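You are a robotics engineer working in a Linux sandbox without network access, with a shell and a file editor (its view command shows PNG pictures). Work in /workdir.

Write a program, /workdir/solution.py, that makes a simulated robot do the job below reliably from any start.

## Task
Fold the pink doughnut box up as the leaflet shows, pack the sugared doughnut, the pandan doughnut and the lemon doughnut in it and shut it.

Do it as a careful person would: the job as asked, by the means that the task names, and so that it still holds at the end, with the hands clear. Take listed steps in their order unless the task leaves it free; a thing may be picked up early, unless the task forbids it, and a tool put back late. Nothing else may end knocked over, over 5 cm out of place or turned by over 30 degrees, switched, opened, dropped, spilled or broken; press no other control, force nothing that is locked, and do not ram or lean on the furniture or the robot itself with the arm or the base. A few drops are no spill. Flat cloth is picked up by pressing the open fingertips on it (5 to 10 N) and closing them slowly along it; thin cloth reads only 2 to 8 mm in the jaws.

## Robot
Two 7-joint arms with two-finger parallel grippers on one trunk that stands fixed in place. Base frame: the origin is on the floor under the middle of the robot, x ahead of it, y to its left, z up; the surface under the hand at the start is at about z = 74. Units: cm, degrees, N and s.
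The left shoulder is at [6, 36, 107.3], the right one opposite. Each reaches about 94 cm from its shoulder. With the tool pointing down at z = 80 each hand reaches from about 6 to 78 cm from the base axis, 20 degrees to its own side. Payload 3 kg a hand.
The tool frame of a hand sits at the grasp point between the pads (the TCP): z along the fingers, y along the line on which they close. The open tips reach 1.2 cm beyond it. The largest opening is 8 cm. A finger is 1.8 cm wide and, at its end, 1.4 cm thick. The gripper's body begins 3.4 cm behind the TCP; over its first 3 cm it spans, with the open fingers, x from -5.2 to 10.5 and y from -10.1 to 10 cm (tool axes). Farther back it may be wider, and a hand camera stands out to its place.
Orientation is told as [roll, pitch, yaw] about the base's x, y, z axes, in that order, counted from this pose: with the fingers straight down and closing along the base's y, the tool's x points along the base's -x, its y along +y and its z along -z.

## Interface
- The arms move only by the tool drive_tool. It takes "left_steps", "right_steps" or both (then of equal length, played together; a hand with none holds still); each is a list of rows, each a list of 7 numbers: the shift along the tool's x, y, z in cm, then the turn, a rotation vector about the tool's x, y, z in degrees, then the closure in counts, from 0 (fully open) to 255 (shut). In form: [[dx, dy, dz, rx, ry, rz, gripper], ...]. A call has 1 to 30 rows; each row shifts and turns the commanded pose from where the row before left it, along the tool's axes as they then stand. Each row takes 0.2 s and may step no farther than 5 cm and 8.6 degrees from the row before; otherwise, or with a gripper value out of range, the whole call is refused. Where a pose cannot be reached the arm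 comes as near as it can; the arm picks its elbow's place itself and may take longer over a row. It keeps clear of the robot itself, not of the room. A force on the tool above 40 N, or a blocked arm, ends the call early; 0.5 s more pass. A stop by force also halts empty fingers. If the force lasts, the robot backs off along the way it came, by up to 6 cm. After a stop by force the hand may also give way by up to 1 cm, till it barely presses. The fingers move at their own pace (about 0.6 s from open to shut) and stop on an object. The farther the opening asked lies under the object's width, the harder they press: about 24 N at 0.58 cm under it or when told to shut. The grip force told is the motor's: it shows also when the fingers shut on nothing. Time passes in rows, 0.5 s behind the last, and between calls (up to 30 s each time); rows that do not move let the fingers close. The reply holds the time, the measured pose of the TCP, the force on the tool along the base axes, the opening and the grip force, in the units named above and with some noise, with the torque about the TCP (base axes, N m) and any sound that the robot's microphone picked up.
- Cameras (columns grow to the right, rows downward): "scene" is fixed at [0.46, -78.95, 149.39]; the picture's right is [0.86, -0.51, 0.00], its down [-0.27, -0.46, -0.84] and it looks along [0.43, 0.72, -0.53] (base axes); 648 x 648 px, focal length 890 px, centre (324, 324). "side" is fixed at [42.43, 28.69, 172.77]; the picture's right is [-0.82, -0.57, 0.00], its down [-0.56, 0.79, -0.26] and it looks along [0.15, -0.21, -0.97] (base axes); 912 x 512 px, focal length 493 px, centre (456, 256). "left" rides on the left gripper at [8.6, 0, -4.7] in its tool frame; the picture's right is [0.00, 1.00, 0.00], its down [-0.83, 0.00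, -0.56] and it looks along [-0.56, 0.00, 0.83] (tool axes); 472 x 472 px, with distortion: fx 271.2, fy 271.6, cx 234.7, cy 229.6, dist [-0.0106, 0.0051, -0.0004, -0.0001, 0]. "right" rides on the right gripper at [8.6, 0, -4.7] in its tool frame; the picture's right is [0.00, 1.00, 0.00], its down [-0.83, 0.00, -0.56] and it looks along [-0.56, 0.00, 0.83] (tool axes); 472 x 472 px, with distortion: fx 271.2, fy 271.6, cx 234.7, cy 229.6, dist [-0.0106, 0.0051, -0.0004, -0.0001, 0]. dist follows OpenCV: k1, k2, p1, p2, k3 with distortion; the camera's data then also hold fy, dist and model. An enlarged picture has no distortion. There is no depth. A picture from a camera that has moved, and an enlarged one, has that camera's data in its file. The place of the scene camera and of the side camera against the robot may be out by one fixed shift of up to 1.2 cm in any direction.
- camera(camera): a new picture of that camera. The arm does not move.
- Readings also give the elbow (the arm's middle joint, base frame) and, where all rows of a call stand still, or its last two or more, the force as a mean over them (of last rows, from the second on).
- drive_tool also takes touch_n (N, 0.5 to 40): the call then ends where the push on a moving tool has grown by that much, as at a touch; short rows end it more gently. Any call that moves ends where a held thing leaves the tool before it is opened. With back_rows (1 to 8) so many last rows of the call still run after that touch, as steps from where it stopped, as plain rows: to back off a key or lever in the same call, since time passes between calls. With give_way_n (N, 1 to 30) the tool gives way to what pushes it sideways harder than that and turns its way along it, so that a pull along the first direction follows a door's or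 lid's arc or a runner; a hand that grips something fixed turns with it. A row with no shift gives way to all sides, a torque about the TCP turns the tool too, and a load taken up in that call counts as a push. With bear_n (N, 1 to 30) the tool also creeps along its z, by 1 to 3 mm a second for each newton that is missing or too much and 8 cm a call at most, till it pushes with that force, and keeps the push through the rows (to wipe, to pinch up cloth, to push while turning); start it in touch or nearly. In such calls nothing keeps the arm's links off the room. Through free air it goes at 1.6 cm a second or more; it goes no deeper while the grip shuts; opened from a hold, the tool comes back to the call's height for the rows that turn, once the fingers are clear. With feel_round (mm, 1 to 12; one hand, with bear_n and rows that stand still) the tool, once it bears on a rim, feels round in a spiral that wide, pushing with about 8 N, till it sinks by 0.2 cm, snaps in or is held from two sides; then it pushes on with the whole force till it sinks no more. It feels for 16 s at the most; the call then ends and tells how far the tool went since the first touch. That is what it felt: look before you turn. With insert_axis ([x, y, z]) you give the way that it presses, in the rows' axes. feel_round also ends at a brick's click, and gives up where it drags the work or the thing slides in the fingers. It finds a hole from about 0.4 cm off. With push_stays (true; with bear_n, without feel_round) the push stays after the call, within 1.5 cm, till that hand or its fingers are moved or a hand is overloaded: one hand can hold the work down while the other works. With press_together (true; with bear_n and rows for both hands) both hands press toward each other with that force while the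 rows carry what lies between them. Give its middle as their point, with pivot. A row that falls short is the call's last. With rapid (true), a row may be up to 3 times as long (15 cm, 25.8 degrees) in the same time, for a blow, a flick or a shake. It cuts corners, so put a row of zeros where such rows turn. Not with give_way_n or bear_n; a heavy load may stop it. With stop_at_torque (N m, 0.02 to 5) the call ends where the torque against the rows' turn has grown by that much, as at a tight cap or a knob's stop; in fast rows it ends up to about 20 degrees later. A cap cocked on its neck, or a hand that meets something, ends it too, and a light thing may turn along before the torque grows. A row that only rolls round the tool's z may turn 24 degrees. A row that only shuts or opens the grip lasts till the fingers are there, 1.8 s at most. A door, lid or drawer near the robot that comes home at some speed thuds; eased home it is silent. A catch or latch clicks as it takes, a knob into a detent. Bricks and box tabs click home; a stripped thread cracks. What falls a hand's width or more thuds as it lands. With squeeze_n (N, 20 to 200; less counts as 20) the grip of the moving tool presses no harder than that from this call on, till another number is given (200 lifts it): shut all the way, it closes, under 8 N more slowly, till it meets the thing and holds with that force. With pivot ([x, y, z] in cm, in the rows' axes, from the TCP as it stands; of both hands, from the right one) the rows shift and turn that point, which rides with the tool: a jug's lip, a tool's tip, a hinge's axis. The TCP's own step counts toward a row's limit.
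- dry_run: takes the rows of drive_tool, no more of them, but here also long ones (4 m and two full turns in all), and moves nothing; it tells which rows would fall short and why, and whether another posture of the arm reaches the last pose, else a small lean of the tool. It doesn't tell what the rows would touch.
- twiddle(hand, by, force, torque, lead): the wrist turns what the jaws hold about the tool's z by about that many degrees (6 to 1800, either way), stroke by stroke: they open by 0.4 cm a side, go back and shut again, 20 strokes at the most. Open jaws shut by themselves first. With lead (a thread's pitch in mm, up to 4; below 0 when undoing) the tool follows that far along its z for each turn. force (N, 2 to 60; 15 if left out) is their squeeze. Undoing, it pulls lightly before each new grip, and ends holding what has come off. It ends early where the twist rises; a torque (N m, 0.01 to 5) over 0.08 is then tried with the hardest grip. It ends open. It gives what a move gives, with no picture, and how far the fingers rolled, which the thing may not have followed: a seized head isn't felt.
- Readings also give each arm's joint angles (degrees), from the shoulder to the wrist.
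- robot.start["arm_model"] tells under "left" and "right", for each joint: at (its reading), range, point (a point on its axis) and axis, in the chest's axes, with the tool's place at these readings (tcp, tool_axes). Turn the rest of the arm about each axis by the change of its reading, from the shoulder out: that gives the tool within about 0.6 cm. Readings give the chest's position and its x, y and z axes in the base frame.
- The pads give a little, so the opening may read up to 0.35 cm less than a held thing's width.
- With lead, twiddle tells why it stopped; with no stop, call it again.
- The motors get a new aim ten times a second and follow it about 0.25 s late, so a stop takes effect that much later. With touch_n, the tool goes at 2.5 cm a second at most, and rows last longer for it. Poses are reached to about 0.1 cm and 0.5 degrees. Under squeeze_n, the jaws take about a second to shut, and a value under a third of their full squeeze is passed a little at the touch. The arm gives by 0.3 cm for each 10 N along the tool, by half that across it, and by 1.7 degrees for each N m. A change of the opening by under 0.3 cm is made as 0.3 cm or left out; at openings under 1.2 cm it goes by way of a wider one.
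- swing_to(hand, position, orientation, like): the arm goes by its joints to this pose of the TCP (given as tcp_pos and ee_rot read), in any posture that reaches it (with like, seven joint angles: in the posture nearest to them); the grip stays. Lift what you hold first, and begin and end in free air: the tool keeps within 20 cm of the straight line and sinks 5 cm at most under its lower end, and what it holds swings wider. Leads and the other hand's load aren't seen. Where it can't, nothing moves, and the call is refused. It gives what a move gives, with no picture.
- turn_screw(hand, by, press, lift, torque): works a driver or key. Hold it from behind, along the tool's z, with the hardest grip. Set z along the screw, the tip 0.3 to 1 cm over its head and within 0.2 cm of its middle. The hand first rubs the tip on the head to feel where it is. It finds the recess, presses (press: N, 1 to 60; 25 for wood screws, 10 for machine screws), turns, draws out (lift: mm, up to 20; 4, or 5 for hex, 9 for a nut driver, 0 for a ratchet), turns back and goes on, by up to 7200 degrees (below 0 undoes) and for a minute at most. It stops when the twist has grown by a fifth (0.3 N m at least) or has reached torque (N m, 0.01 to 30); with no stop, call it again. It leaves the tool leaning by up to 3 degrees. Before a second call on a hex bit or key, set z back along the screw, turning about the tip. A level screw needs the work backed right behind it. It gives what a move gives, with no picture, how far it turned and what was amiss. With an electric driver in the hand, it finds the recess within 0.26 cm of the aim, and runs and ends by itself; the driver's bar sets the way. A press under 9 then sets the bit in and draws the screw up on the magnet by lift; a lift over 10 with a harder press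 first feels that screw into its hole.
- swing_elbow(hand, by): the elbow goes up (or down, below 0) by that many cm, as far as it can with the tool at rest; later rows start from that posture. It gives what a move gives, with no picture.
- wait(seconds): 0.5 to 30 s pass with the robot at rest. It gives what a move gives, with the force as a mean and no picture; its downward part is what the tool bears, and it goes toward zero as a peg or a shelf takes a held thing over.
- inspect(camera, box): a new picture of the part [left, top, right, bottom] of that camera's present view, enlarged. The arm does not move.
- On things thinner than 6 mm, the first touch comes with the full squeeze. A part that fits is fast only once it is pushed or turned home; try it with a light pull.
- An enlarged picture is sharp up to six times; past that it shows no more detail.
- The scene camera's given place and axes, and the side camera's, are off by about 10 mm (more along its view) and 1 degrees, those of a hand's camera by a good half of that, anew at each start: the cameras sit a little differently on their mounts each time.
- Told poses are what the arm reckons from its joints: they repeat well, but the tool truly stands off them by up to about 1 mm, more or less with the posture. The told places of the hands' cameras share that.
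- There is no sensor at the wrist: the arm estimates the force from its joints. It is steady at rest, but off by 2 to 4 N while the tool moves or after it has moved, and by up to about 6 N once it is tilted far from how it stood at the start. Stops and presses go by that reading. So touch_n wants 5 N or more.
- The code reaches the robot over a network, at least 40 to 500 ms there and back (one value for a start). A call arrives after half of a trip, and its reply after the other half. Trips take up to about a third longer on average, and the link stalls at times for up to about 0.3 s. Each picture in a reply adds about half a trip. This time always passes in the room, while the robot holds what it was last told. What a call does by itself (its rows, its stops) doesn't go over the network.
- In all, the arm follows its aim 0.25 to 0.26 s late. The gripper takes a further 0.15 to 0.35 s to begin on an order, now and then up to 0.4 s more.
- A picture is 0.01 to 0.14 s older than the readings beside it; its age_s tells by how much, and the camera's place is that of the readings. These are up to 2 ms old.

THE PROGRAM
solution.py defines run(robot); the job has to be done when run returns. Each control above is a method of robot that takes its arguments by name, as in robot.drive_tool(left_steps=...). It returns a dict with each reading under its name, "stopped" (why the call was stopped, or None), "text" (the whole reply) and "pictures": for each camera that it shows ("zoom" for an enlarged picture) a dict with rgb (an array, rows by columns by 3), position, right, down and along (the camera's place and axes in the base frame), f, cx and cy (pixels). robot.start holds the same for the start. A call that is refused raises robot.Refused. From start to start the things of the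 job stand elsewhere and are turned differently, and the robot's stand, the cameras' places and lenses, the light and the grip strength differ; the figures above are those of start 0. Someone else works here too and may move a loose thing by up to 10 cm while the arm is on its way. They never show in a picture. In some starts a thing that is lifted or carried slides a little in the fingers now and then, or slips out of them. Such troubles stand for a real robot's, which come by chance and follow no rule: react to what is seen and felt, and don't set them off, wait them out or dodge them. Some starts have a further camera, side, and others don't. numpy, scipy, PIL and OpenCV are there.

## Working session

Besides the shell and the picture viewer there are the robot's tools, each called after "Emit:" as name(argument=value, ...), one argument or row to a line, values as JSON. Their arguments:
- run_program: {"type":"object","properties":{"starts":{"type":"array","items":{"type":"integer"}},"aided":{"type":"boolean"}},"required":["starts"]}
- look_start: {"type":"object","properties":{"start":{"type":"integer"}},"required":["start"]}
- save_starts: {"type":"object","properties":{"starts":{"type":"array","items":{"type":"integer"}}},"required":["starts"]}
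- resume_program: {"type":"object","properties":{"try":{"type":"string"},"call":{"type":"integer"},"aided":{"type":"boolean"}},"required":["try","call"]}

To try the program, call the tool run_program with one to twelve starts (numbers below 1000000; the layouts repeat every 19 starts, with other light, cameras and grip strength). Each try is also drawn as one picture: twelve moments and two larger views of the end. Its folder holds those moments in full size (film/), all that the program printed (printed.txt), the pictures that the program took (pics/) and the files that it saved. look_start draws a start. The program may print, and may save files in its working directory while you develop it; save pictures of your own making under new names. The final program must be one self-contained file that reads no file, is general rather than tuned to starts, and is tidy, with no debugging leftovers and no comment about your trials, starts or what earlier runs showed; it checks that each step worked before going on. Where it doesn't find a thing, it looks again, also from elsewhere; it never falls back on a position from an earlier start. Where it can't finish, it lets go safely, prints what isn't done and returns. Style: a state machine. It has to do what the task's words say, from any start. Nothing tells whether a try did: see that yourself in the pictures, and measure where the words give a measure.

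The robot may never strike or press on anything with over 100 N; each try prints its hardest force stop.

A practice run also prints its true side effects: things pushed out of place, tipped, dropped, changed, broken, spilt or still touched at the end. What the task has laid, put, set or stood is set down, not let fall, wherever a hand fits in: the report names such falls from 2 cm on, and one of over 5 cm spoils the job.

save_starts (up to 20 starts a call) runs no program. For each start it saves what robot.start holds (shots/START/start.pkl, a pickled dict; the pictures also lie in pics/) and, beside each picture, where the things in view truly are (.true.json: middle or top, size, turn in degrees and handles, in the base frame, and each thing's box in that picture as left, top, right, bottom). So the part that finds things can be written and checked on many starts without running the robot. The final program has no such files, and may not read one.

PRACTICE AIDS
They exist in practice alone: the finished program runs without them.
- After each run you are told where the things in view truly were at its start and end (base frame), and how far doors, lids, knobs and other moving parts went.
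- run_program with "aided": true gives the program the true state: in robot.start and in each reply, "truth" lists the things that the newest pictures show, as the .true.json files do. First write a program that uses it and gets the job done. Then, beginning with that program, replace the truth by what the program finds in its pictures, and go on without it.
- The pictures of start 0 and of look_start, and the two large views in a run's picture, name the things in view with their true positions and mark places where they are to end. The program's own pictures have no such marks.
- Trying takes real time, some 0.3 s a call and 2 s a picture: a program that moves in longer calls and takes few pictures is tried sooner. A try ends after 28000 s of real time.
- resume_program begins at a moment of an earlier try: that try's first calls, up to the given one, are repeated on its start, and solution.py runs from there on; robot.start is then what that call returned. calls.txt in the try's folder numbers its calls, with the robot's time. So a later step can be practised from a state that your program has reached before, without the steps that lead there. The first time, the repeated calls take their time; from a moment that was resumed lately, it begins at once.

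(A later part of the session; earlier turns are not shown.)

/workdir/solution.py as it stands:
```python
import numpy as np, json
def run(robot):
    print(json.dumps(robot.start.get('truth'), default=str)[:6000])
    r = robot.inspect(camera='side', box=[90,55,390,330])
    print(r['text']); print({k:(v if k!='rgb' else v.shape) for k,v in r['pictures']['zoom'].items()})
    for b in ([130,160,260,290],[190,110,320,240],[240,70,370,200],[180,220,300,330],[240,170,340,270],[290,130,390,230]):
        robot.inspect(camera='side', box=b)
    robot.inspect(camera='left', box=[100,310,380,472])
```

Emit:
run_program(
  starts=[0],
  aided=true,
)

```text
start 0: the program ran to its end; ended at 2 s after 8 calls; force stops 0; side effects: none; picture: runs/002_start0/film.png
truly, at the start (base frame, cm): pink doughnut box middle [52.3, 26.1, 74.1], turned -143.0 degrees; sugared doughnut middle [53.8, -22.0, 76.3], turned -67.0 degrees; pink doughnut box inside top [52.6, 25.8, 74.3], turned -143.0 degrees; pandan doughnut middle [61.8, -18.5, 76.3], turned -67.0 degrees; lemon doughnut middle [69.9, -15.0, 76.3], turned -67.0 degrees; pink doughnut box right outer wall middle [41.0, 17.7, 74.1], turned to -0.0 degrees (shut 90.0, open 0.0); pink doughnut box right back ear middle [47.1, 11.3, 74.1], turned to 0.0 degrees (shut 90.0, open 0.0); pink doughnut box right wall top middle [38.1, 15.6, 74.1], turned to 0.0 degrees (shut 90.0, open 0.0); pink doughnut box right front ear middle [36.7, 25.4, 74.1], turned to -0.0 degrees (shut 90.0, open 0.0); pink doughnut box back wall middle [57.6, 18.9, 74.1], turned to -0.0 degrees (shut 90.0, open 0.0); pink doughnut box front wall middle [47.0, 33.2, 74.1], turned to 0.0 degrees (shut 90.0, open 0.0); pink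 doughnut box right inner wall middle [35.3, 13.5, 74.1], turned to 0.0 degrees (shut 90.0, open 0.0); serving board middle [61.8, -18.5, 74.6], turned -67.0 degrees; pink doughnut box right lid wing middle [53.1, 4.7, 74.1], turned to 0.0 degrees (shut 90.0, open 0.0); pink doughnut box lid middle [62.8, 11.9, 74.1], turned to -0.0 degrees (shut 90.0, open 0.0); pink doughnut box left outer wall middle [63.7, 34.5, 74.1], turned to -0.0 degrees (shut 90.0, open 0.0)
truly, at the end (base frame, cm): pink doughnut box middle [52.3, 26.1, 74.1], turned -143.0 degrees; sugared doughnut middle [53.8, -22.0, 76.3], turned -67.0 degrees; pink doughnut box inside top [52.6, 25.8, 74.3], turned -143.0 degrees; pandan doughnut middle [61.8, -18.5, 76.3], turned -67.0 degrees; lemon doughnut middle [69.9, -15.0, 76.3], turned -67.0 degrees; pink doughnut box right outer wall middle [41.0, 17.7, 74.1], turned to -0.0 degrees (shut 90.0, open 0.0); pink doughnut box right back ear middle [47.1, 11.3, 74.1], turned to 0.0 degrees (shut 90.0, open 0.0); pink doughnut box right wall top middle [38.1, 15.6, 74.1], turned to 0.0 degrees (shut 90.0, open 0.0); pink doughnut box right front ear middle [36.7, 25.4, 74.1], turned to -0.0 degrees (shut 90.0, open 0.0); pink doughnut box back wall middle [57.6, 18.9, 74.1], turned to -0.0 degrees (shut 90.0, open 0.0); pink doughnut box front wall middle [47.0, 33.2, 74.1], turned to 0.0 degrees (shut 90.0, open 0.0); pink doughnut box right inner wall middle [35.3, 13.5, 74.1], turned to 0.0 degrees (shut 90.0, open 0.0); serving board middle [61.8, -18.5, 74.6], turned -67.0 degrees; pink doughnut box right lid wing middle [53.1, 4.7, 74.1], turned to 0.0 degrees (shut 90.0, open 0.0); pink doughnut box lid middle [62.8, 11.9, 74.1], turned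 to -0.0 degrees (shut 90.0, open 0.0); pink doughnut box left outer wall middle [63.7, 34.5, 74.1], turned to -0.0 degrees (shut 90.0, open 0.0)
truly, parts that move: pink doughnut box right outer wall turns from 90 (shut) to 0 (open) degrees: -0 at the start, -0 to -0 on the way, -0 at the end; pink doughnut box right back ear turns from 90 (shut) to 0 (open) degrees: 0 at the start, 0 to 0 on the way, 0 at the end; pink doughnut box right wall top turns from 90 (shut) to 0 (open) degrees: 0 at the start, 0 to 0 on the way, 0 at the end; pink doughnut box right front ear turns from 90 (shut) to 0 (open) degrees: -0 at the start, -0 to -0 on the way, -0 at the end; pink doughnut box back wall turns from 90 (shut) to 0 (open) degrees: -0 at the start, -0 to -0 on the way, -0 at the end; pink doughnut box front wall turns from 90 (shut) to 0 (open) degrees: 0 at the start, 0 to 0 on the way, 0 at the end; pink doughnut box right inner wall turns from 90 (shut) to 0 (open) degrees: 0 at the start, 0 to 0 on the way, 0 at the end; pink doughnut box right lid wing turns from 90 (shut) to 0 (open) degrees: 0 at the start, 0 to 0 on the way, 0 at the end
5.4, 5.2, 2.2], "yaw": -67.0, "tilt": 0, "foot_top_z": [75.2, 77.4]}, {"name": "pink doughnut box right outer wall", "centre": [41.0, 17.7, 74.1], "moves": "turns", "axis": [-0.6, 0.8, 0.0], "pivot": [43.6, 19.7, 74.1], "now": -0.0, "shut_open": [90.0, 0.0]}, {"name": "pink doughnut box right back ear", "centre": [47.1, 11.3, 74.1], "handles": [[45.3, 10.5, 74.1]], "moves": "turns", "axis": [-0.6, 0.8, 0.0], "pivot": [49.3, 12.6, 74.1], "now": 0.0, "shut_open": [90.0, 0.0]}, {"name": "pink doughnut box right wall top", "centre": [38.1, 15.6, 74.1], "moves": "turns", "axis": [-0.6, 0.8, 0.0], "pivot": [38.4, 15.8, 74.1], "now":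 0.0, "shut_open": [90.0, 0.0]}, {"name": "pink doughnut box right front ear", "centre": [36.7, 25.4, 74.1], "handles": [[35.3, 23.9, 74.1]], "moves": "turns", "axis": [-0.6, 0.8, 0.0], "pivot": [38.6, 27.1, 74.1], "now": -0.0, "shut_open": [90.0, 0.0]}, {"name": "pink doughnut box back wall", "centre": [57.6, 18.9, 74.1], "moves": "turns", "axis": [-0.8, -0.6, 0.0], "pivot": [55.7, 21.6, 74.1], "now": -0.0, "shut_open": [90.0, 0.0]}, {"name": "pink doughnut box front wall", "centre": [47.0, 33.2, 74.1], "moves": "turns", "axis": [0.8, 0.6, 0.0], "pivot": [49.0, 30.6, 74.1], "now": 0.0, "shut_open": [90.0, 0.0]}, {"name": "pink doughnut box right inner wall", "centre": [35.3, 13.5, 74.1], "handles": [[33.3, 12.0, 74.1]], "moves": "turns", "axis": [-0.6, 0.8, 0.0], "pivot": [37.9, 15.4, 74.1], "now": 0.0, "shut_open": [90.0, 0.0]}, {"name": "serving board", "centre": [61.8, -18.5, 74.6], "size": [10.0, 27.0, 1.2], "yaw": -67.0, "tilt": 0, "foot_top_z": [74.0, 75.2]}, {"name": "pink doughnut box right lid wing", "centre": [53.1, 4.7, 74.1], "handles": [[51.9, 2.4, 74.1]], "moves": "turns", "axis": [-0.6, 0.8, 0.0], "pivot": [55.0, 6.3, 74.1], "now": 0.0, "shut_open": [90.0, 0.0]}, {"name": "pink doughnut box lid", "centre": [62.8, 11.9, 74.1], "moves": "turns", "axis": [-0.8, -0.6, 0.0], "pivot": [59.6, 16.3, 74.1], "now": -0.0, "shut_open": [90.0, 0.0]}, {"name": "pink doughnut box left outer wall", "centre": [63.7, 34.5, 74.1], "moves": "turns", "axis": [0.6, -0.8, 0.0], "pivot": [61.0, 32.6, 74.1], "now": -0.0, "shut_open": [90.0, 0.0]}]
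1.86 times; it has an f, cx and cy of its own
{'position': array([ 42.43,  28.69, 172.77]), 'right': array([-0.8183, -0.5748,  0.    ]), 'down': array([-0.5555,  0.7908, -0.257 ]), 'along': array([ 0.1477, -0.2103, -0.9664]), 'f': 918.4, 'cx': 849.0, 'cy': 374.2, 'age_s': 0.04, 'rgb': (512, 912, 3)}
```

```bash
cd /workdir && ls -R runs/002_start0; cat runs/002_start0/calls.txt
```

```text
runs/002_start0:
calls.txt
film
film.png
pics
printed.txt
solution.py

runs/002_start0/film:
00_0s.png
01_0s.png
02_0s.png
03_0s.png
04_0s.png
05_0s.png
06_2s.png
07_2s.png
08_2s.png
09_2s.png
10_2s.png
11_2s.png

runs/002_start0/pics:
000_left.json
000_left.png
000_right.json
000_right.png
000_scene.json
000_scene.png
000_side.json
000_side.png
001_zoom.json
001_zoom.png
002_zoom.json
002_zoom.png
003_zoom.json
003_zoom.png
004_zoom.json
004_zoom.png
005_zoom.json
005_zoom.png
006_zoom.json
006_zoom.png
007_zoom.json
007_zoom.png
008_zoom.json
008_zoom.png
1 0.1 s inspect
2 0.3 s inspect
3 0.5 s inspect
4 0.7 s inspect
5 0.9 s inspect
6 1.1 s inspect
7 1.4 s inspect
8 1.6 s inspect
```

View /workdir/runs/002_start0/pics/001_zoom.png

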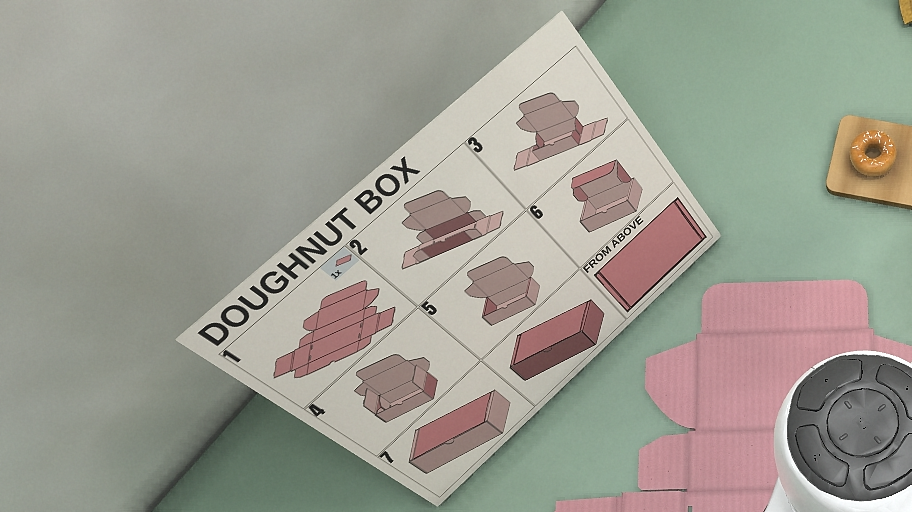

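View /workdir/runs/002_start0/film.png

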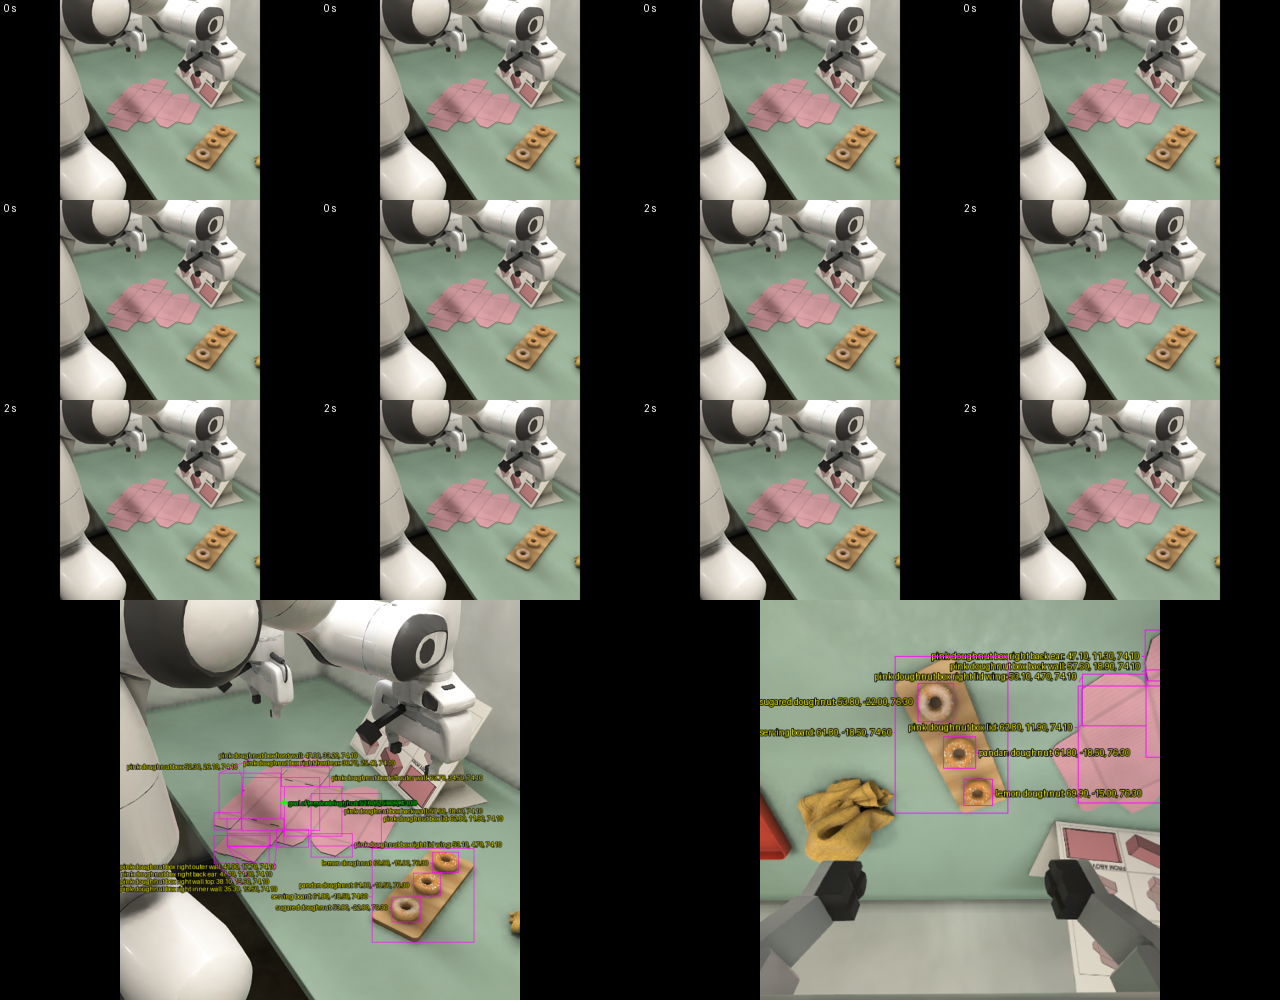

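```bash
cd /workdir && cat > lib0.py <<'EOF'
import numpy as np, json, time
from scipy.spatial.transform import Rotation as Rot
R0=np.diag([-1.,1,-1])
def rpy2R(r): return Rot.from_euler('xyz',r,degrees=True).as_matrix()@R0
def R2rpy(R): return Rot.from_matrix(R@R0.T).as_euler('xyz',degrees=True)
class Bot:
    def __init__(s,robot):
        s.r=robot; s.last=robot.start; s.grip={'left':0,'right':0}
    def pose(s,h): return np.array(s.last[h+'_tcp_pos'],float), rpy2R(s.last[h+'_ee_rot'])
    def rows(s,h,way,grip=None,step=4.,turn=7.):
        p,R=s.pose(h); out=[]
        if grip is not None: s.grip[h]=grip
        for q,Q in way:
            q=np.array(q,float)
            rv=Rot.from_matrix(R.T@Q).as_rotvec()
            n=max(1,int(np.ceil(max(np.linalg.norm(q-p)/step,np.degrees(np.linalg.norm(rv))/turn))))
            d=(q-p)/n
            for i in range(n):
                out.append(list(R.T@d)+list(np.degrees(rv/n))+[s.grip[h]])
                R=R@Rot.from_rotvec(rv/n).as_matrix()
            p=q;R=Q
        return [[float(x) for x in r] for r in out]
    def go(s,h,way,grip=None,step=4.,turn=7.,**kw):
        rows=s.rows(h,way,grip,step,turn)
        for i in range(0,len(rows),30):
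            s.last=s.r.drive_tool(**{h+'_steps':rows[i:i+30]},**kw)
            if s.last['stopped']: break
        return s.last
EOF
cat lib0.py > solution.py; cat >> solution.py <<'EOF'
def run(robot):
    b=Bot(robot)
    r=b.go('left',[([62,22,100],rpy2R([0,-25,0]))])
    print(r['text'], r.keys(), r['pictures'].keys())
    r=robot.camera(camera='left'); print(r['text'],r.keys())
    for bx in ([40,40,240,240],[236,40,436,240],[40,200,240,400],[236,200,436,400]):
        robot.inspect(camera='left',box=bx)
    r=b.go('right',[([45,-40,110],rpy2R([0,0,0]))])
    r=b.go('left',[([52,22,115],rpy2R([0,34,0]))])
    print(r['text'])
    r=robot.camera(camera='left')
    for bx in ([40,40,240,240],[236,40,436,240],[40,200,240,400],[236,200,436,400]):
        robot.inspect(camera='left',box=bx)
    r=b.go('left',[([30,60,110],rpy2R([0,0,0]))])
    print(r['text'])
    robot.camera(camera='side')
    robot.inspect(camera='side',box=[280,190,600,430])
    print(json.dumps(r['truth']))
EOF
```

```text
(no output)
```

Emit:
run_program(
  starts=[0],
  aided=true,
)

```text
start 0: the program ran to its end; ended at 11 s after 16 calls; force stops 0; side effects: none; picture: runs/003_start0/film.png
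truly, at the start (base frame, cm): pink doughnut box middle [52.3, 26.1, 74.1], turned -143.0 degrees; sugared doughnut middle [53.8, -22.0, 76.3], turned -67.0 degrees; pink doughnut box inside top [52.6, 25.8, 74.3], turned -143.0 degrees; pandan doughnut middle [61.8, -18.5, 76.3], turned -67.0 degrees; lemon doughnut middle [69.9, -15.0, 76.3], turned -67.0 degrees; pink doughnut box right outer wall middle [41.0, 17.7, 74.1], turned to -0.0 degrees (shut 90.0, open 0.0); pink doughnut box right back ear middle [47.1, 11.3, 74.1], turned to 0.0 degrees (shut 90.0, open 0.0); pink doughnut box right wall top middle [38.1, 15.6, 74.1], turned to 0.0 degrees (shut 90.0, open 0.0); pink doughnut box right front ear middle [36.7, 25.4, 74.1], turned to -0.0 degrees (shut 90.0, open 0.0); pink doughnut box back wall middle [57.6, 18.9, 74.1], turned to -0.0 degrees (shut 90.0, open 0.0); pink doughnut box front wall middle [47.0, 33.2, 74.1], turned to 0.0 degrees (shut 90.0, open 0.0); pink doughnut box right inner wall middle [35.3, 13.5, 74.1], turned to 0.0 degrees (shut 90.0, open 0.0); serving board middle [61.8, -18.5, 74.6], turned -67.0 degrees; pink doughnut box right lid wing middle [53.1, 4.7, 74.1], turned to 0.0 degrees (shut 90.0, open 0.0); pink doughnut box lid middle [62.8, 11.9, 74.1], turned to -0.0 degrees (shut 90.0, open 0.0); pink doughnut box left outer wall middle [63.7, 34.5, 74.1], turned to -0.0 degrees (shut 90.0, open 0.0)
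truly, at the end (base frame, cm): pink doughnut box middle [52.3, 26.1, 74.1], turned -143.0 degrees; sugared doughnut middle [53.8, -22.0, 76.3], turned -67.0 degrees; pink doughnut box inside top [52.6, 25.8, 74.3], turned -143.0 degrees; pandan doughnut middle [61.8, -18.5, 76.3], turned -67.0 degrees; lemon doughnut middle [69.9, -15.0, 76.3], turned -67.0 degrees; blue proving cloth middle [45.1, -66.1, 76.7], its own corners [[51.1, -75.3, 74.5], [56.2, -64.0, 75.4], [33.4, -58.9, 76.9], [33.0, -68.6, 77.0]], 26% lying open; serving board middle [61.8, -18.5, 74.6], turned -67.0 degrees; white basket middle [50.0, -67.0, 75.7], turned -90.0 degrees
truly, parts that move: pink doughnut box right outer wall turns from 90 (shut) to 0 (open) degrees: -0 at the start, -0 to -0 on the way, -0 at the end; pink doughnut box right back ear turns from 90 (shut) to 0 (open) degrees: 0 at the start, 0 to 0 on the way, 0 at the end; pink doughnut box right wall top turns from 90 (shut) to 0 (open) degrees: 0 at the start, 0 to 0 on the way, 0 at the end; pink doughnut box right front ear turns from 90 (shut) to 0 (open) degrees: -0 at the start, -0 to -0 on the way, -0 at the end; pink doughnut box back wall turns from 90 (shut) to 0 (open) degrees: -0 at the start, -0 to -0 on the way, -0 at the end; pink doughnut box front wall turns from 90 (shut) to 0 (open) degrees: 0 at the start, 0 to 0 on the way, 0 at the end; pink doughnut box right inner wall turns from 90 (shut) to 0 (open) degrees: 0 at the start, 0 to 0 on the way, 0 at the end; pink doughnut box right lid wing turns from 90 (shut) to 0 (open) degrees: 0 at the start, 0 to 0 on the way, 0 at the end
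dict_keys(['stopped', 'text', 'taken', 'truth', 'pictures'])
clock: 6.9
left_tcp_pos: [51.93, 21.9, 115.04]
left_ee_rot: [-0.1, 33.3, -0.4]
left_wrist_force: [0.1, -0.5, -1.3]
left_torque: [-0.05, -0.09, 0.13]
left_grip_width: 8.0
left_grip_force: 0.0
left_joint angles: [5.2, 7.6, 8.9, 95.4, 6.9, 109.4, 14.4]
left_elbow: [18.11, 33.6, 137.59]
right_tcp_pos: [44.97, -40.04, 110.04]
right_ee_rot: [0.0, 0.0, 0.1]
right_wrist_force: [0.4, 0.9, 0.6]
right_torque: [-0.09, -0.11, -0.09]
right_grip_width: 8.0
right_grip_force: 0.0
right_joint angles: [3.5, -29.2, -8.5, 143.1, -4.5, 65.9, -2.1]
right_elbow: [-2.21, -37.68, 138.89]
left joints allow a turn about the tool's z of: [220.0, -100.0]
chest position: [-0.01, 0.01, 107.29]
chest axes: [[1.0, 0.0, -0.0001], [0.0, 1.0, 0.0], [0.0001, 0.0, 1.0]]
clock: 10.9
left_tcp_pos: [29.77, 59.99, 110.17]
left_ee_rot: [0.3, 0.2, 0.1]
left_wrist_force: [-2.2, -1.3, -0.8]
left_torque: [0.37, -0.18, -0.05]
left_grip_width: 8.0
left_grip_force: 0.0
left_joint angles: [-17.1, -43.6, -23.8, 150.1, -17.4, 71.8, -29.2]
left_elbow: [-10.61, 34.39, 135.39]
right_tcp_pos: [44.94, -39.96, 110.0]
right_ee_rot: [0.1, 0.0, 0.1]
right_wrist_force: [-0.3, 0.6, 0.0]
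right_torque: [-0.14, -0.08, 0.04]
right_grip_width: 8.0
right_grip_force: 0.1
right_joint angles: [3.6, -29.3, -8.4, 143.2, -4.4, 65.9, -2.1]
right_elbow: [-2.3, -37.7, 138.89]
left joints allow a turn about the tool's z of: [220.0, -220.0]
chest position: [-0.01, -0.0, 107.29]
chest axes: [[1.0, 0.0001, -0.0001], [-0.0001, 1.0, 0.0001], [0.0001, -0.0001, 1.0]]
[{"name": "pink doughnut box", "centre": [52.3, 26.1, 74.1], "size": [21.6, 11.3, 0.3], "yaw": -143.0, "tilt": 0, "foot_top_z": [74.0, 74.3]}, {"name": "sugared doughnut", "centre": [53.8, -22.0, 76.3], "size": [5.4, 5.2, 2.2], "yaw": -67.0, "tilt": 0, "foot_top_z": [75.2, 77.4]}, {"name": "pink doughnut box inside", "top": [52.6, 25.8, 74.3], "size": [17.2, 8.6], "yaw": -143.0}, {"name": "pandan doughnut", "centre": [61.8, -18.5, 76.3], "size": [5.4, 5.2, 2.2], "yaw": -67.0, "tilt": 0, "foot_top_z": [75.2, 77.4]}, {"name": "lemon doughnut", "centre": [69.9, -15.0, 76.3], "size": [5.4, 5.2, 2.2], "yaw": -67.0, "tilt": 0, "foot_top_z": [75.2, 77.4]}, {"name": "serving board", "centre": [61.8, -18.5, 74.6], "size": [10.0, 27.0, 1.2], "yaw": -67.0, "tilt": 0, "foot_top_z": [74.0, 75.2]}, {"name": "white basket", "centre": [50.0, -67.0, 75.7], "size": [19.0, 29.0, 3.5], "yaw": -90.0, "tilt": 0, "foot_top_z": [74.0, 77.5]}]
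```

```bash
cd /workdir && ls runs/003_start0/pics; head -c 2500 runs/003_start0/printed.txt; cat runs/003_start0/calls.txt; cat > mont.py <<'EOF'
import sys, cv2, numpy as np
def mont(files,out,cols=3,h=None):
    ims=[cv2.imread(f) for f in files]
    h=h or max(i.shape[0] for i in ims)
    ims=[cv2.resize(i,(int(i.shape[1]*h/i.shape[0]),h),interpolation=cv2.INTER_AREA if i.shape[0]>h else cv2.INTER_CUBIC) for i in ims]
    for i,f in zip(ims,files): cv2.putText(i,f.split('/')[-1][:-4],(4,14),0,0.5,(0,255,255),1)
    rows=[np.hstack(ims[i:i+cols]) for i in range(0,len(ims),cols)]
    W=max(r.shape[1] for r in rows)
    cv2.imwrite(out,np.vstack([np.pad(r,((0,0),(0,W-r.shape[1]),(0,0))) for r in rows]))
if __name__=='__main__':
    mont(sys.argv[4:],sys.argv[1],int(sys.argv[2]),int(sys.argv[3]))
EOF
python3 mont.py pics/m.png 3 472 runs/003_start0/pics/00[1-9]*.png runs/003_start0/pics/01*.png
```

```text
000_left.json
000_left.png
000_right.json
000_right.png
000_scene.json
000_scene.png
000_side.json
000_side.png
002_left.json
002_left.png
003_zoom.json
003_zoom.png
004_zoom.json
004_zoom.png
005_zoom.json
005_zoom.png
006_zoom.json
006_zoom.png
010_left.json
010_left.png
011_zoom.json
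011_zoom.png
012_zoom.json
012_zoom.png
013_zoom.json
013_zoom.png
014_zoom.json
014_zoom.png
016_side.json
016_side.png
017_zoom.json
017_zoom.png
clock: 1.6
left_tcp_pos: [62.03, 21.97, 99.96]
left_ee_rot: [-0.1, -24.6, 0.1]
left_wrist_force: [-1.1, -1.7, 0.9]
left_torque: [0.44, -0.04, 0.08]
left_grip_width: 8.0
left_grip_force: 0.0
left_joint angles: [5.3, 2.6, 8.3, 135.2, -18.4, 19.1, 29.8]
left_elbow: [15.52, 33.9, 138.49]
right_tcp_pos: [54.18, -18.86, 107.36]
right_ee_rot: [0.0, 0.0, 0.1]
right_wrist_force: [-0.2, 0.0, 0.6]
right_torque: [0.02, -0.01, -0.01]
right_grip_width: 8.0
right_grip_force: 0.0
right_joint angles: [14.0, -6.3, 5.4, 125.4, 0.7, 60.8, 19.0]
right_elbow: [10.41, -34.13, 139.6]
left joints allow a turn about the tool's z of: [240.0, -90.0]
chest position: [0.0, 0.02, 107.29]
chest axes: [[1.0, -0.0001, -0.0001], [0.0001, 1.0, -0.0001], [0.0001, 0.0001, 1.0]] dict_keys(['stopped', 'text', 'clock', 'left_tcp_pos', 'left_ee_rot', 'left_wrist_force', 'left_torque', 'left_grip_width', 'left_grip_force', 'left_joint angles', 'left_elbow', 'right_tcp_pos', 'right_ee_rot', 'right_wrist_force', 'right_torque', 'right_grip_width', 'right_grip_force', 'right_joint angles', 'right_elbow', "left joints allow a turn about the tool's z of", 'chest position', 'chest axes', 'truth', 'pictures']) dict_keys([])
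taken dict_keys(['stopped', 'text', 'taken', 'truth', 'pictures'])
clock: 6.9
left_tcp_pos: [51.93, 21.9, 115.04]
left_ee_rot: [-0.1, 33.3, -0.4]
left_wrist_force: [0.1, -0.5, -1.3]
left_torque: [-0.05, -0.09, 0.13]
left_grip_width: 8.0
left_grip_force: 0.0
left_joint angles: [5.2, 7.6, 8.9, 95.4, 6.9, 109.4, 14.4]
left_elbow: [18.11, 33.6, 137.59]
right_tcp_pos: [44.97, -40.04, 110.04]
right_ee_rot: [0.0, 0.0, 0.1]
right_wrist_force: [0.4, 0.9, 0.6]
right_torque: [-0.09, -0.11, -0.09]
right_grip_width: 8.0
right_grip_force: 0.0
right_joint angles: [3.5, -29.2, -8.5, 143.1, -4.5, 65.9, -2.1]
right_elbow: [-2.21, -37.68, 138.89]
left joints allow a turn about the tool's z of: [220.0, -100.0]
chest position: [-0.01, 0.01, 107.29]
chest axes: [[1.0, 0.0, -0.0001], [0.0, 1.0, 0.0], [0.0001, 0.0, 1.0]]
clock: 10.9
left_tcp_pos: [29.77, 59.99, 110.17]
left_ee_rot: [0.3, 0.2, 0.1]
left_wrist_force: [-2.2, -1.3, -0.8]
left_torque: [0.37, -0.18, -0.05]
left_grip_width: 8.0
left_grip_force: 0.0
left_joint angles: [-17.1, -43.6, -23.8, 150.1, -17.4, 71.8, -29.2]
left_elbow: [-10.61, 34.39, 135.39]
right_tcp_pos: [44.94, -39.96, 110.0]
right_ee_rot: [0.1, 0.0, 0.1]
right_wrist_force: [-0.3, 0.6, 0.0]
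right_torque: [-0.14, -0.08, 0.04]
right_grip_width: 8.0
right_grip_force: 0.1
right_joint angles:1 1.6 s drive_tool
2 1.7 s camera
3 1.9 s inspect
4 2.1 s inspect
5 2.3 s inspect
6 2.5 s inspect
7 4.4 s drive_tool
8 6.9 s drive_tool
9 7.0 s camera
10 7.2 s inspect
11 7.4 s inspect
12 7.6 s inspect
13 7.8 s inspect
14 10.9 s drive_tool
15 11.0 s camera
16 11.2 s inspect
```

View /workdir/pics/m.png

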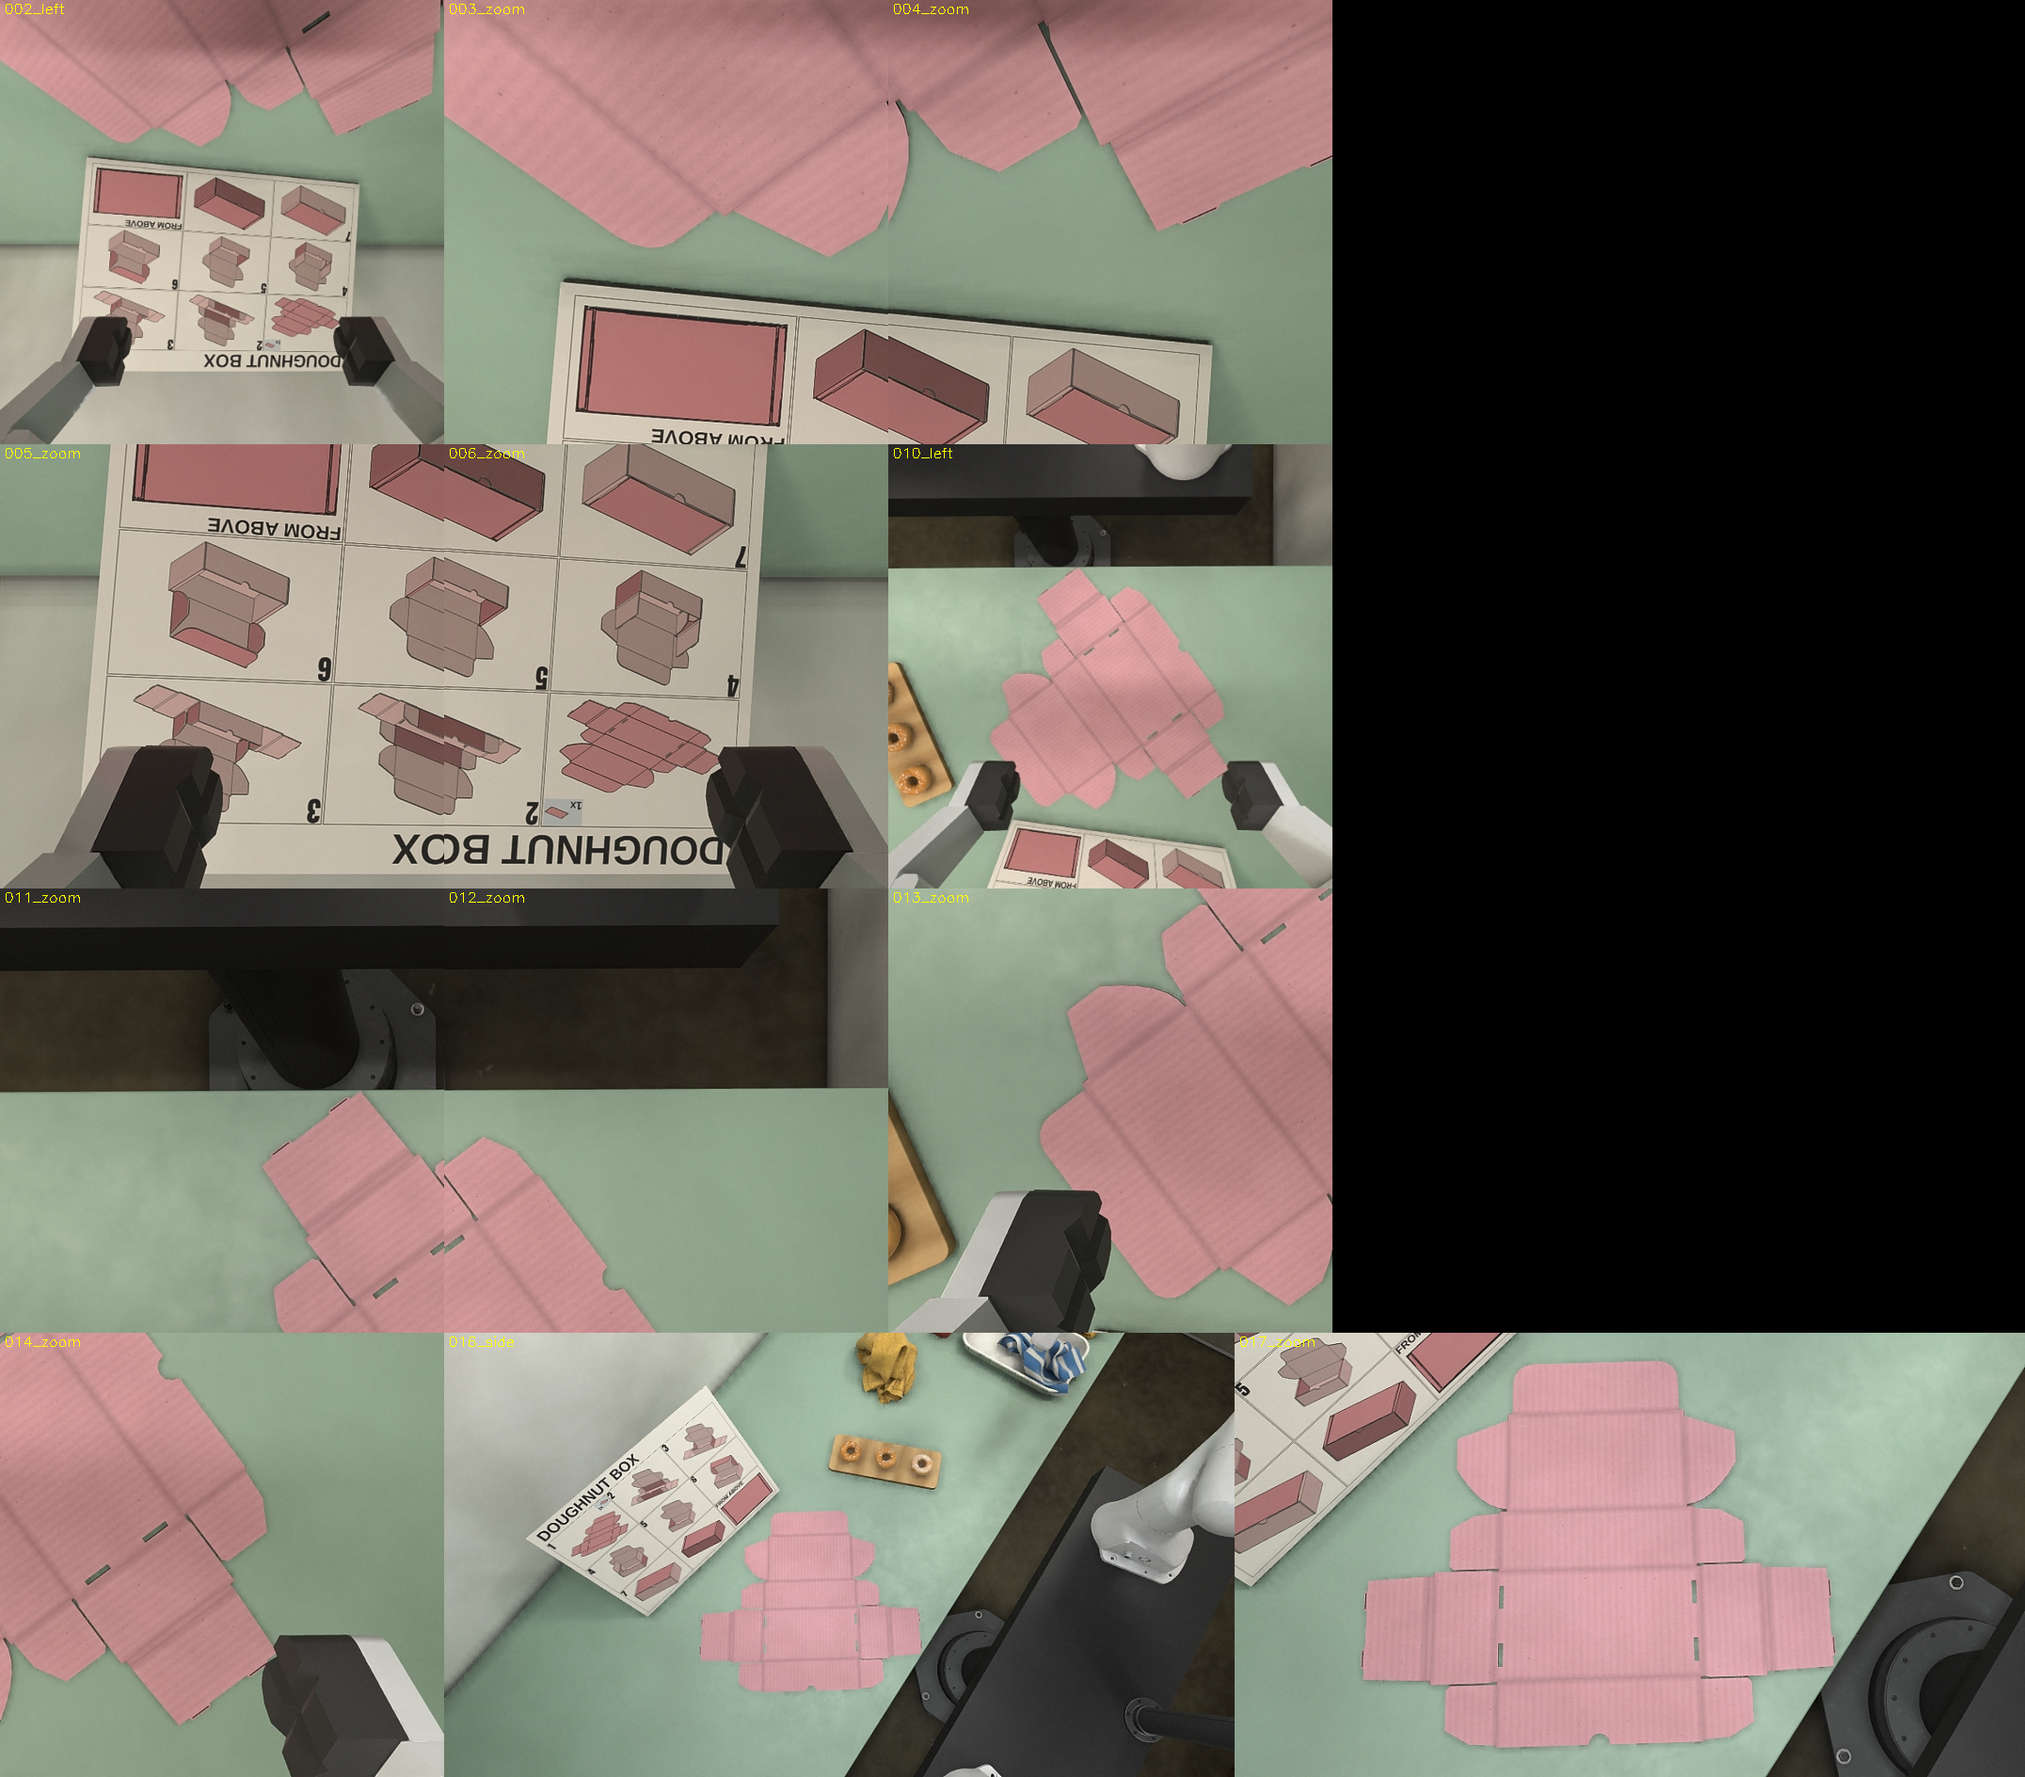

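```bash
cd /workdir && cat lib0.py > solution.py; cat >> solution.py <<'EOF'
def run(robot):
    b=Bot(robot)
    r=b.go('right',[([45,-30,110],rpy2R([0,0,0]))])
    r=b.go('left',[([62,22,100],rpy2R([0,-15,0]))])
    for bx in ([80,220,240,380],[160,220,320,380],[240,220,400,380],[80,270,240,430],[160,270,320,430]):
        robot.inspect(camera='left',box=bx)
    r=b.go('left',[([60,22,115],rpy2R([0,34,0]))])
    r=robot.camera(camera='left')
    for x in (60,170,280):
        for y in (70,170,270):
            robot.inspect(camera='left',box=[x,y,x+130,y+130])
    # gripper shape
    r=b.go('left',[([50,22,100],rpy2R([-40,0,0]))])
    r=b.go('left',[([50,22,100],rpy2R([-40,0,0]))])
    robot.camera(camera='scene')
    r=b.go('right',[([45,-20,100],rpy2R([0,-50,90]))],grip=0)
    r=b.go('left',[([45,22,100],rpy2R([0,0,0]))],grip=200)
    print(r['left_tcp_pos'],r['left_ee_rot'],r['right_tcp_pos'],r['right_ee_rot'],r['left_grip_width'])
    robot.camera(camera='right')
    robot.inspect(camera='right',box=[136,150,336,350])
    r=b.go('left',[([45,22,100],rpy2R([0,0,-90]))],grip=200)
    print(r['left_tcp_pos'],r['left_ee_rot'],r['right_tcp_pos'],r['right_ee_rot'])
    robot.camera(camera='right')
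    robot.inspect(camera='right',box=[136,150,336,350])
EOF
cat shots/*/pics/*.true.json | grep -o '"name": "[^"]*"' | sort | uniq -c
```

```text
      8 "name": "leaflet"
     76 "name": "lemon doughnut"
     76 "name": "pandan doughnut"
     76 "name": "pink doughnut box back wall"
     52 "name": "pink doughnut box front wall"
     76 "name": "pink doughnut box inside"
     68 "name": "pink doughnut box left back ear"
     40 "name": "pink doughnut box left front ear"
     44 "name": "pink doughnut box left inner wall"
     52 "name": "pink doughnut box left lid wing"
     68 "name": "pink doughnut box left outer wall"
     64 "name": "pink doughnut box left wall top"
     60 "name": "pink doughnut box lid"
     36 "name": "pink doughnut box right back ear"
     24 "name": "pink doughnut box right front ear"
     24 "name": "pink doughnut box right inner wall"
     36 "name": "pink doughnut box right lid wing"
     36 "name": "pink doughnut box right outer wall"
     20 "name": "pink doughnut box right wall top"
     28 "name": "pink doughnut box tuck flap"
     76 "name": "pink doughnut box"
     64 "name": "serving board"
     76 "name": "sugared doughnut"
     36 "name": "yellow t-shirt"
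```

Emit:
run_program(
  starts=[0],
)

```text
start 0: the program ran to its end; ended at 21 s after 28 calls; force stops 0; side effects: none; picture: runs/004_start0/film.png
truly, at the start (base frame, cm): pink doughnut box middle [52.3, 26.1, 74.1], turned -143.0 degrees; sugared doughnut middle [53.8, -22.0, 76.3], turned -67.0 degrees; pink doughnut box inside top [52.6, 25.8, 74.3], turned -143.0 degrees; pandan doughnut middle [61.8, -18.5, 76.3], turned -67.0 degrees; lemon doughnut middle [69.9, -15.0, 76.3], turned -67.0 degrees; pink doughnut box right outer wall middle [41.0, 17.7, 74.1], turned to -0.0 degrees (shut 90.0, open 0.0); pink doughnut box right back ear middle [47.1, 11.3, 74.1], turned to 0.0 degrees (shut 90.0, open 0.0); pink doughnut box right wall top middle [38.1, 15.6, 74.1], turned to 0.0 degrees (shut 90.0, open 0.0); pink doughnut box right front ear middle [36.7, 25.4, 74.1], turned to -0.0 degrees (shut 90.0, open 0.0); pink doughnut box back wall middle [57.6, 18.9, 74.1], turned to -0.0 degrees (shut 90.0, open 0.0); pink doughnut box front wall middle [47.0, 33.2, 74.1], turned to 0.0 degrees (shut 90.0, open 0.0); pink doughnut box right inner wall middle [35.3, 13.5, 74.1], turned to 0.0 degrees (shut 90.0, open 0.0); serving board middle [61.8, -18.5, 74.6], turned -67.0 degrees; pink doughnut box right lid wing middle [53.1, 4.7, 74.1], turned to 0.0 degrees (shut 90.0, open 0.0); pink doughnut box lid middle [62.8, 11.9, 74.1], turned to -0.0 degrees (shut 90.0, open 0.0); pink doughnut box left outer wall middle [63.7, 34.5, 74.1], turned to -0.0 degrees (shut 90.0, open 0.0)
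truly, at the end (base frame, cm): pink doughnut box middle [52.3, 26.1, 74.1], turned -143.0 degrees; sugared doughnut middle [53.8, -22.0, 76.3], turned -67.0 degrees; pink doughnut box inside top [52.6, 25.8, 74.3], turned -143.0 degrees; pandan doughnut middle [61.8, -18.5, 76.3], turned -67.0 degrees; lemon doughnut middle [69.9, -15.0, 76.3], turned -67.0 degrees; pink doughnut box right outer wall middle [41.0, 17.7, 74.1], turned to -0.0 degrees (shut 90.0, open 0.0); pink doughnut box right front ear middle [36.7, 25.4, 74.1], turned to -0.0 degrees (shut 90.0, open 0.0); pink doughnut box right wall top middle [38.1, 15.6, 74.1], turned to 0.0 degrees (shut 90.0, open 0.0); pink doughnut box right back ear middle [47.1, 11.3, 74.1], turned to 0.0 degrees (shut 90.0, open 0.0); pink doughnut box front wall middle [47.0, 33.2, 74.1], turned to 0.0 degrees (shut 90.0, open 0.0); pink doughnut box right inner wall middle [35.3, 13.5, 74.1], turned to 0.0 degrees (shut 90.0, open 0.0); pink doughnut box back wall middle [57.6, 18.9, 74.1], turned to -0.0 degrees (shut 90.0, open 0.0); serving board middle [61.8, -18.5, 74.6], turned -67.0 degrees; pink doughnut box right lid wing middle [53.1, 4.7, 74.1], turned to 0.0 degrees (shut 90.0, open 0.0); pink doughnut box lid middle [62.8, 11.9, 74.1], turned to -0.0 degrees (shut 90.0, open 0.0); pink doughnut box left outer wall middle [63.7, 34.5, 74.1], turned to -0.0 degrees (shut 90.0, open 0.0)
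truly, parts that move: pink doughnut box right outer wall turns from 90 (shut) to 0 (open) degrees: -0 at the start, -0 to -0 on the way, -0 at the end; pink doughnut box right back ear turns from 90 (shut) to 0 (open) degrees: 0 at the start, 0 to 0 on the way, 0 at the end; pink doughnut box right wall top turns from 90 (shut) to 0 (open) degrees: 0 at the start, 0 to 0 on the way, 0 at the end; pink doughnut box right front ear turns from 90 (shut) to 0 (open) degrees: -0 at the start, -0 to -0 on the way, -0 at the end; pink doughnut box back wall turns from 90 (shut) to 0 (open) degrees: -0 at the start, -0 to -0 on the way, -0 at the end; pink doughnut box front wall turns from 90 (shut) to 0 (open) degrees: 0 at the start, 0 to 0 on the way, 0 at the end; pink doughnut box right inner wall turns from 90 (shut) to 0 (open) degrees: 0 at the start, 0 to 0 on the way, 0 at the end; pink doughnut box right lid wing turns from 90 (shut) to 0 (open) degrees: 0 at the start, 0 to 0 on the way, 0 at the end
[45.04, 22.14, 100.03] [0.4, 0.1, 0.2] [45.1, -20.03, 99.93] [-0.1, -49.8, 89.9] 1.71
[44.96, 21.91, 100.08] [0.1, -0.2, -90.4] [45.09, -20.04, 99.94] [-0.1, -49.8, 89.9]
```

```bash
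cd /workdir && ls runs/004_start0/pics/*.png | tr '\n' ' '; P=(runs/004_start0/pics/0*_zoom.png); python3 - <<'EOF'
import glob,cv2,numpy as np
f=sorted(glob.glob('/workdir/runs/004_start0/pics/0*_zoom.png'))
ims=[cv2.rotate(cv2.imread(x),cv2.ROTATE_180) for x in f[:5]]
cv2.imwrite('/workdir/pics/m.png',np.vstack([np.hstack([ims[2],ims[1],ims[0]]),np.hstack([ims[4]*0,ims[4],ims[3]])]))
from mont import mont
g=sorted(glob.glob('/workdir/runs/004_start0/pics/0*_right.png'))
mont([g[1],f[-2],g[2],f[-1]],'/workdir/pics/m2.png',2,600)
EOF
```

```text
runs/004_start0/pics/000_left.png runs/004_start0/pics/000_right.png runs/004_start0/pics/000_scene.png runs/004_start0/pics/000_side.png runs/004_start0/pics/003_zoom.png runs/004_start0/pics/004_zoom.png runs/004_start0/pics/005_zoom.png runs/004_start0/pics/006_zoom.png runs/004_start0/pics/007_zoom.png runs/004_start0/pics/010_left.png runs/004_start0/pics/011_zoom.png runs/004_start0/pics/012_zoom.png runs/004_start0/pics/013_zoom.png runs/004_start0/pics/014_zoom.png runs/004_start0/pics/015_zoom.png runs/004_start0/pics/016_zoom.png runs/004_start0/pics/017_zoom.png runs/004_start0/pics/018_zoom.png runs/004_start0/pics/019_zoom.png runs/004_start0/pics/023_scene.png runs/004_start0/pics/027_right.png runs/004_start0/pics/028_zoom.png runs/004_start0/pics/030_right.png runs/004_start0/pics/031_zoom.png 
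```

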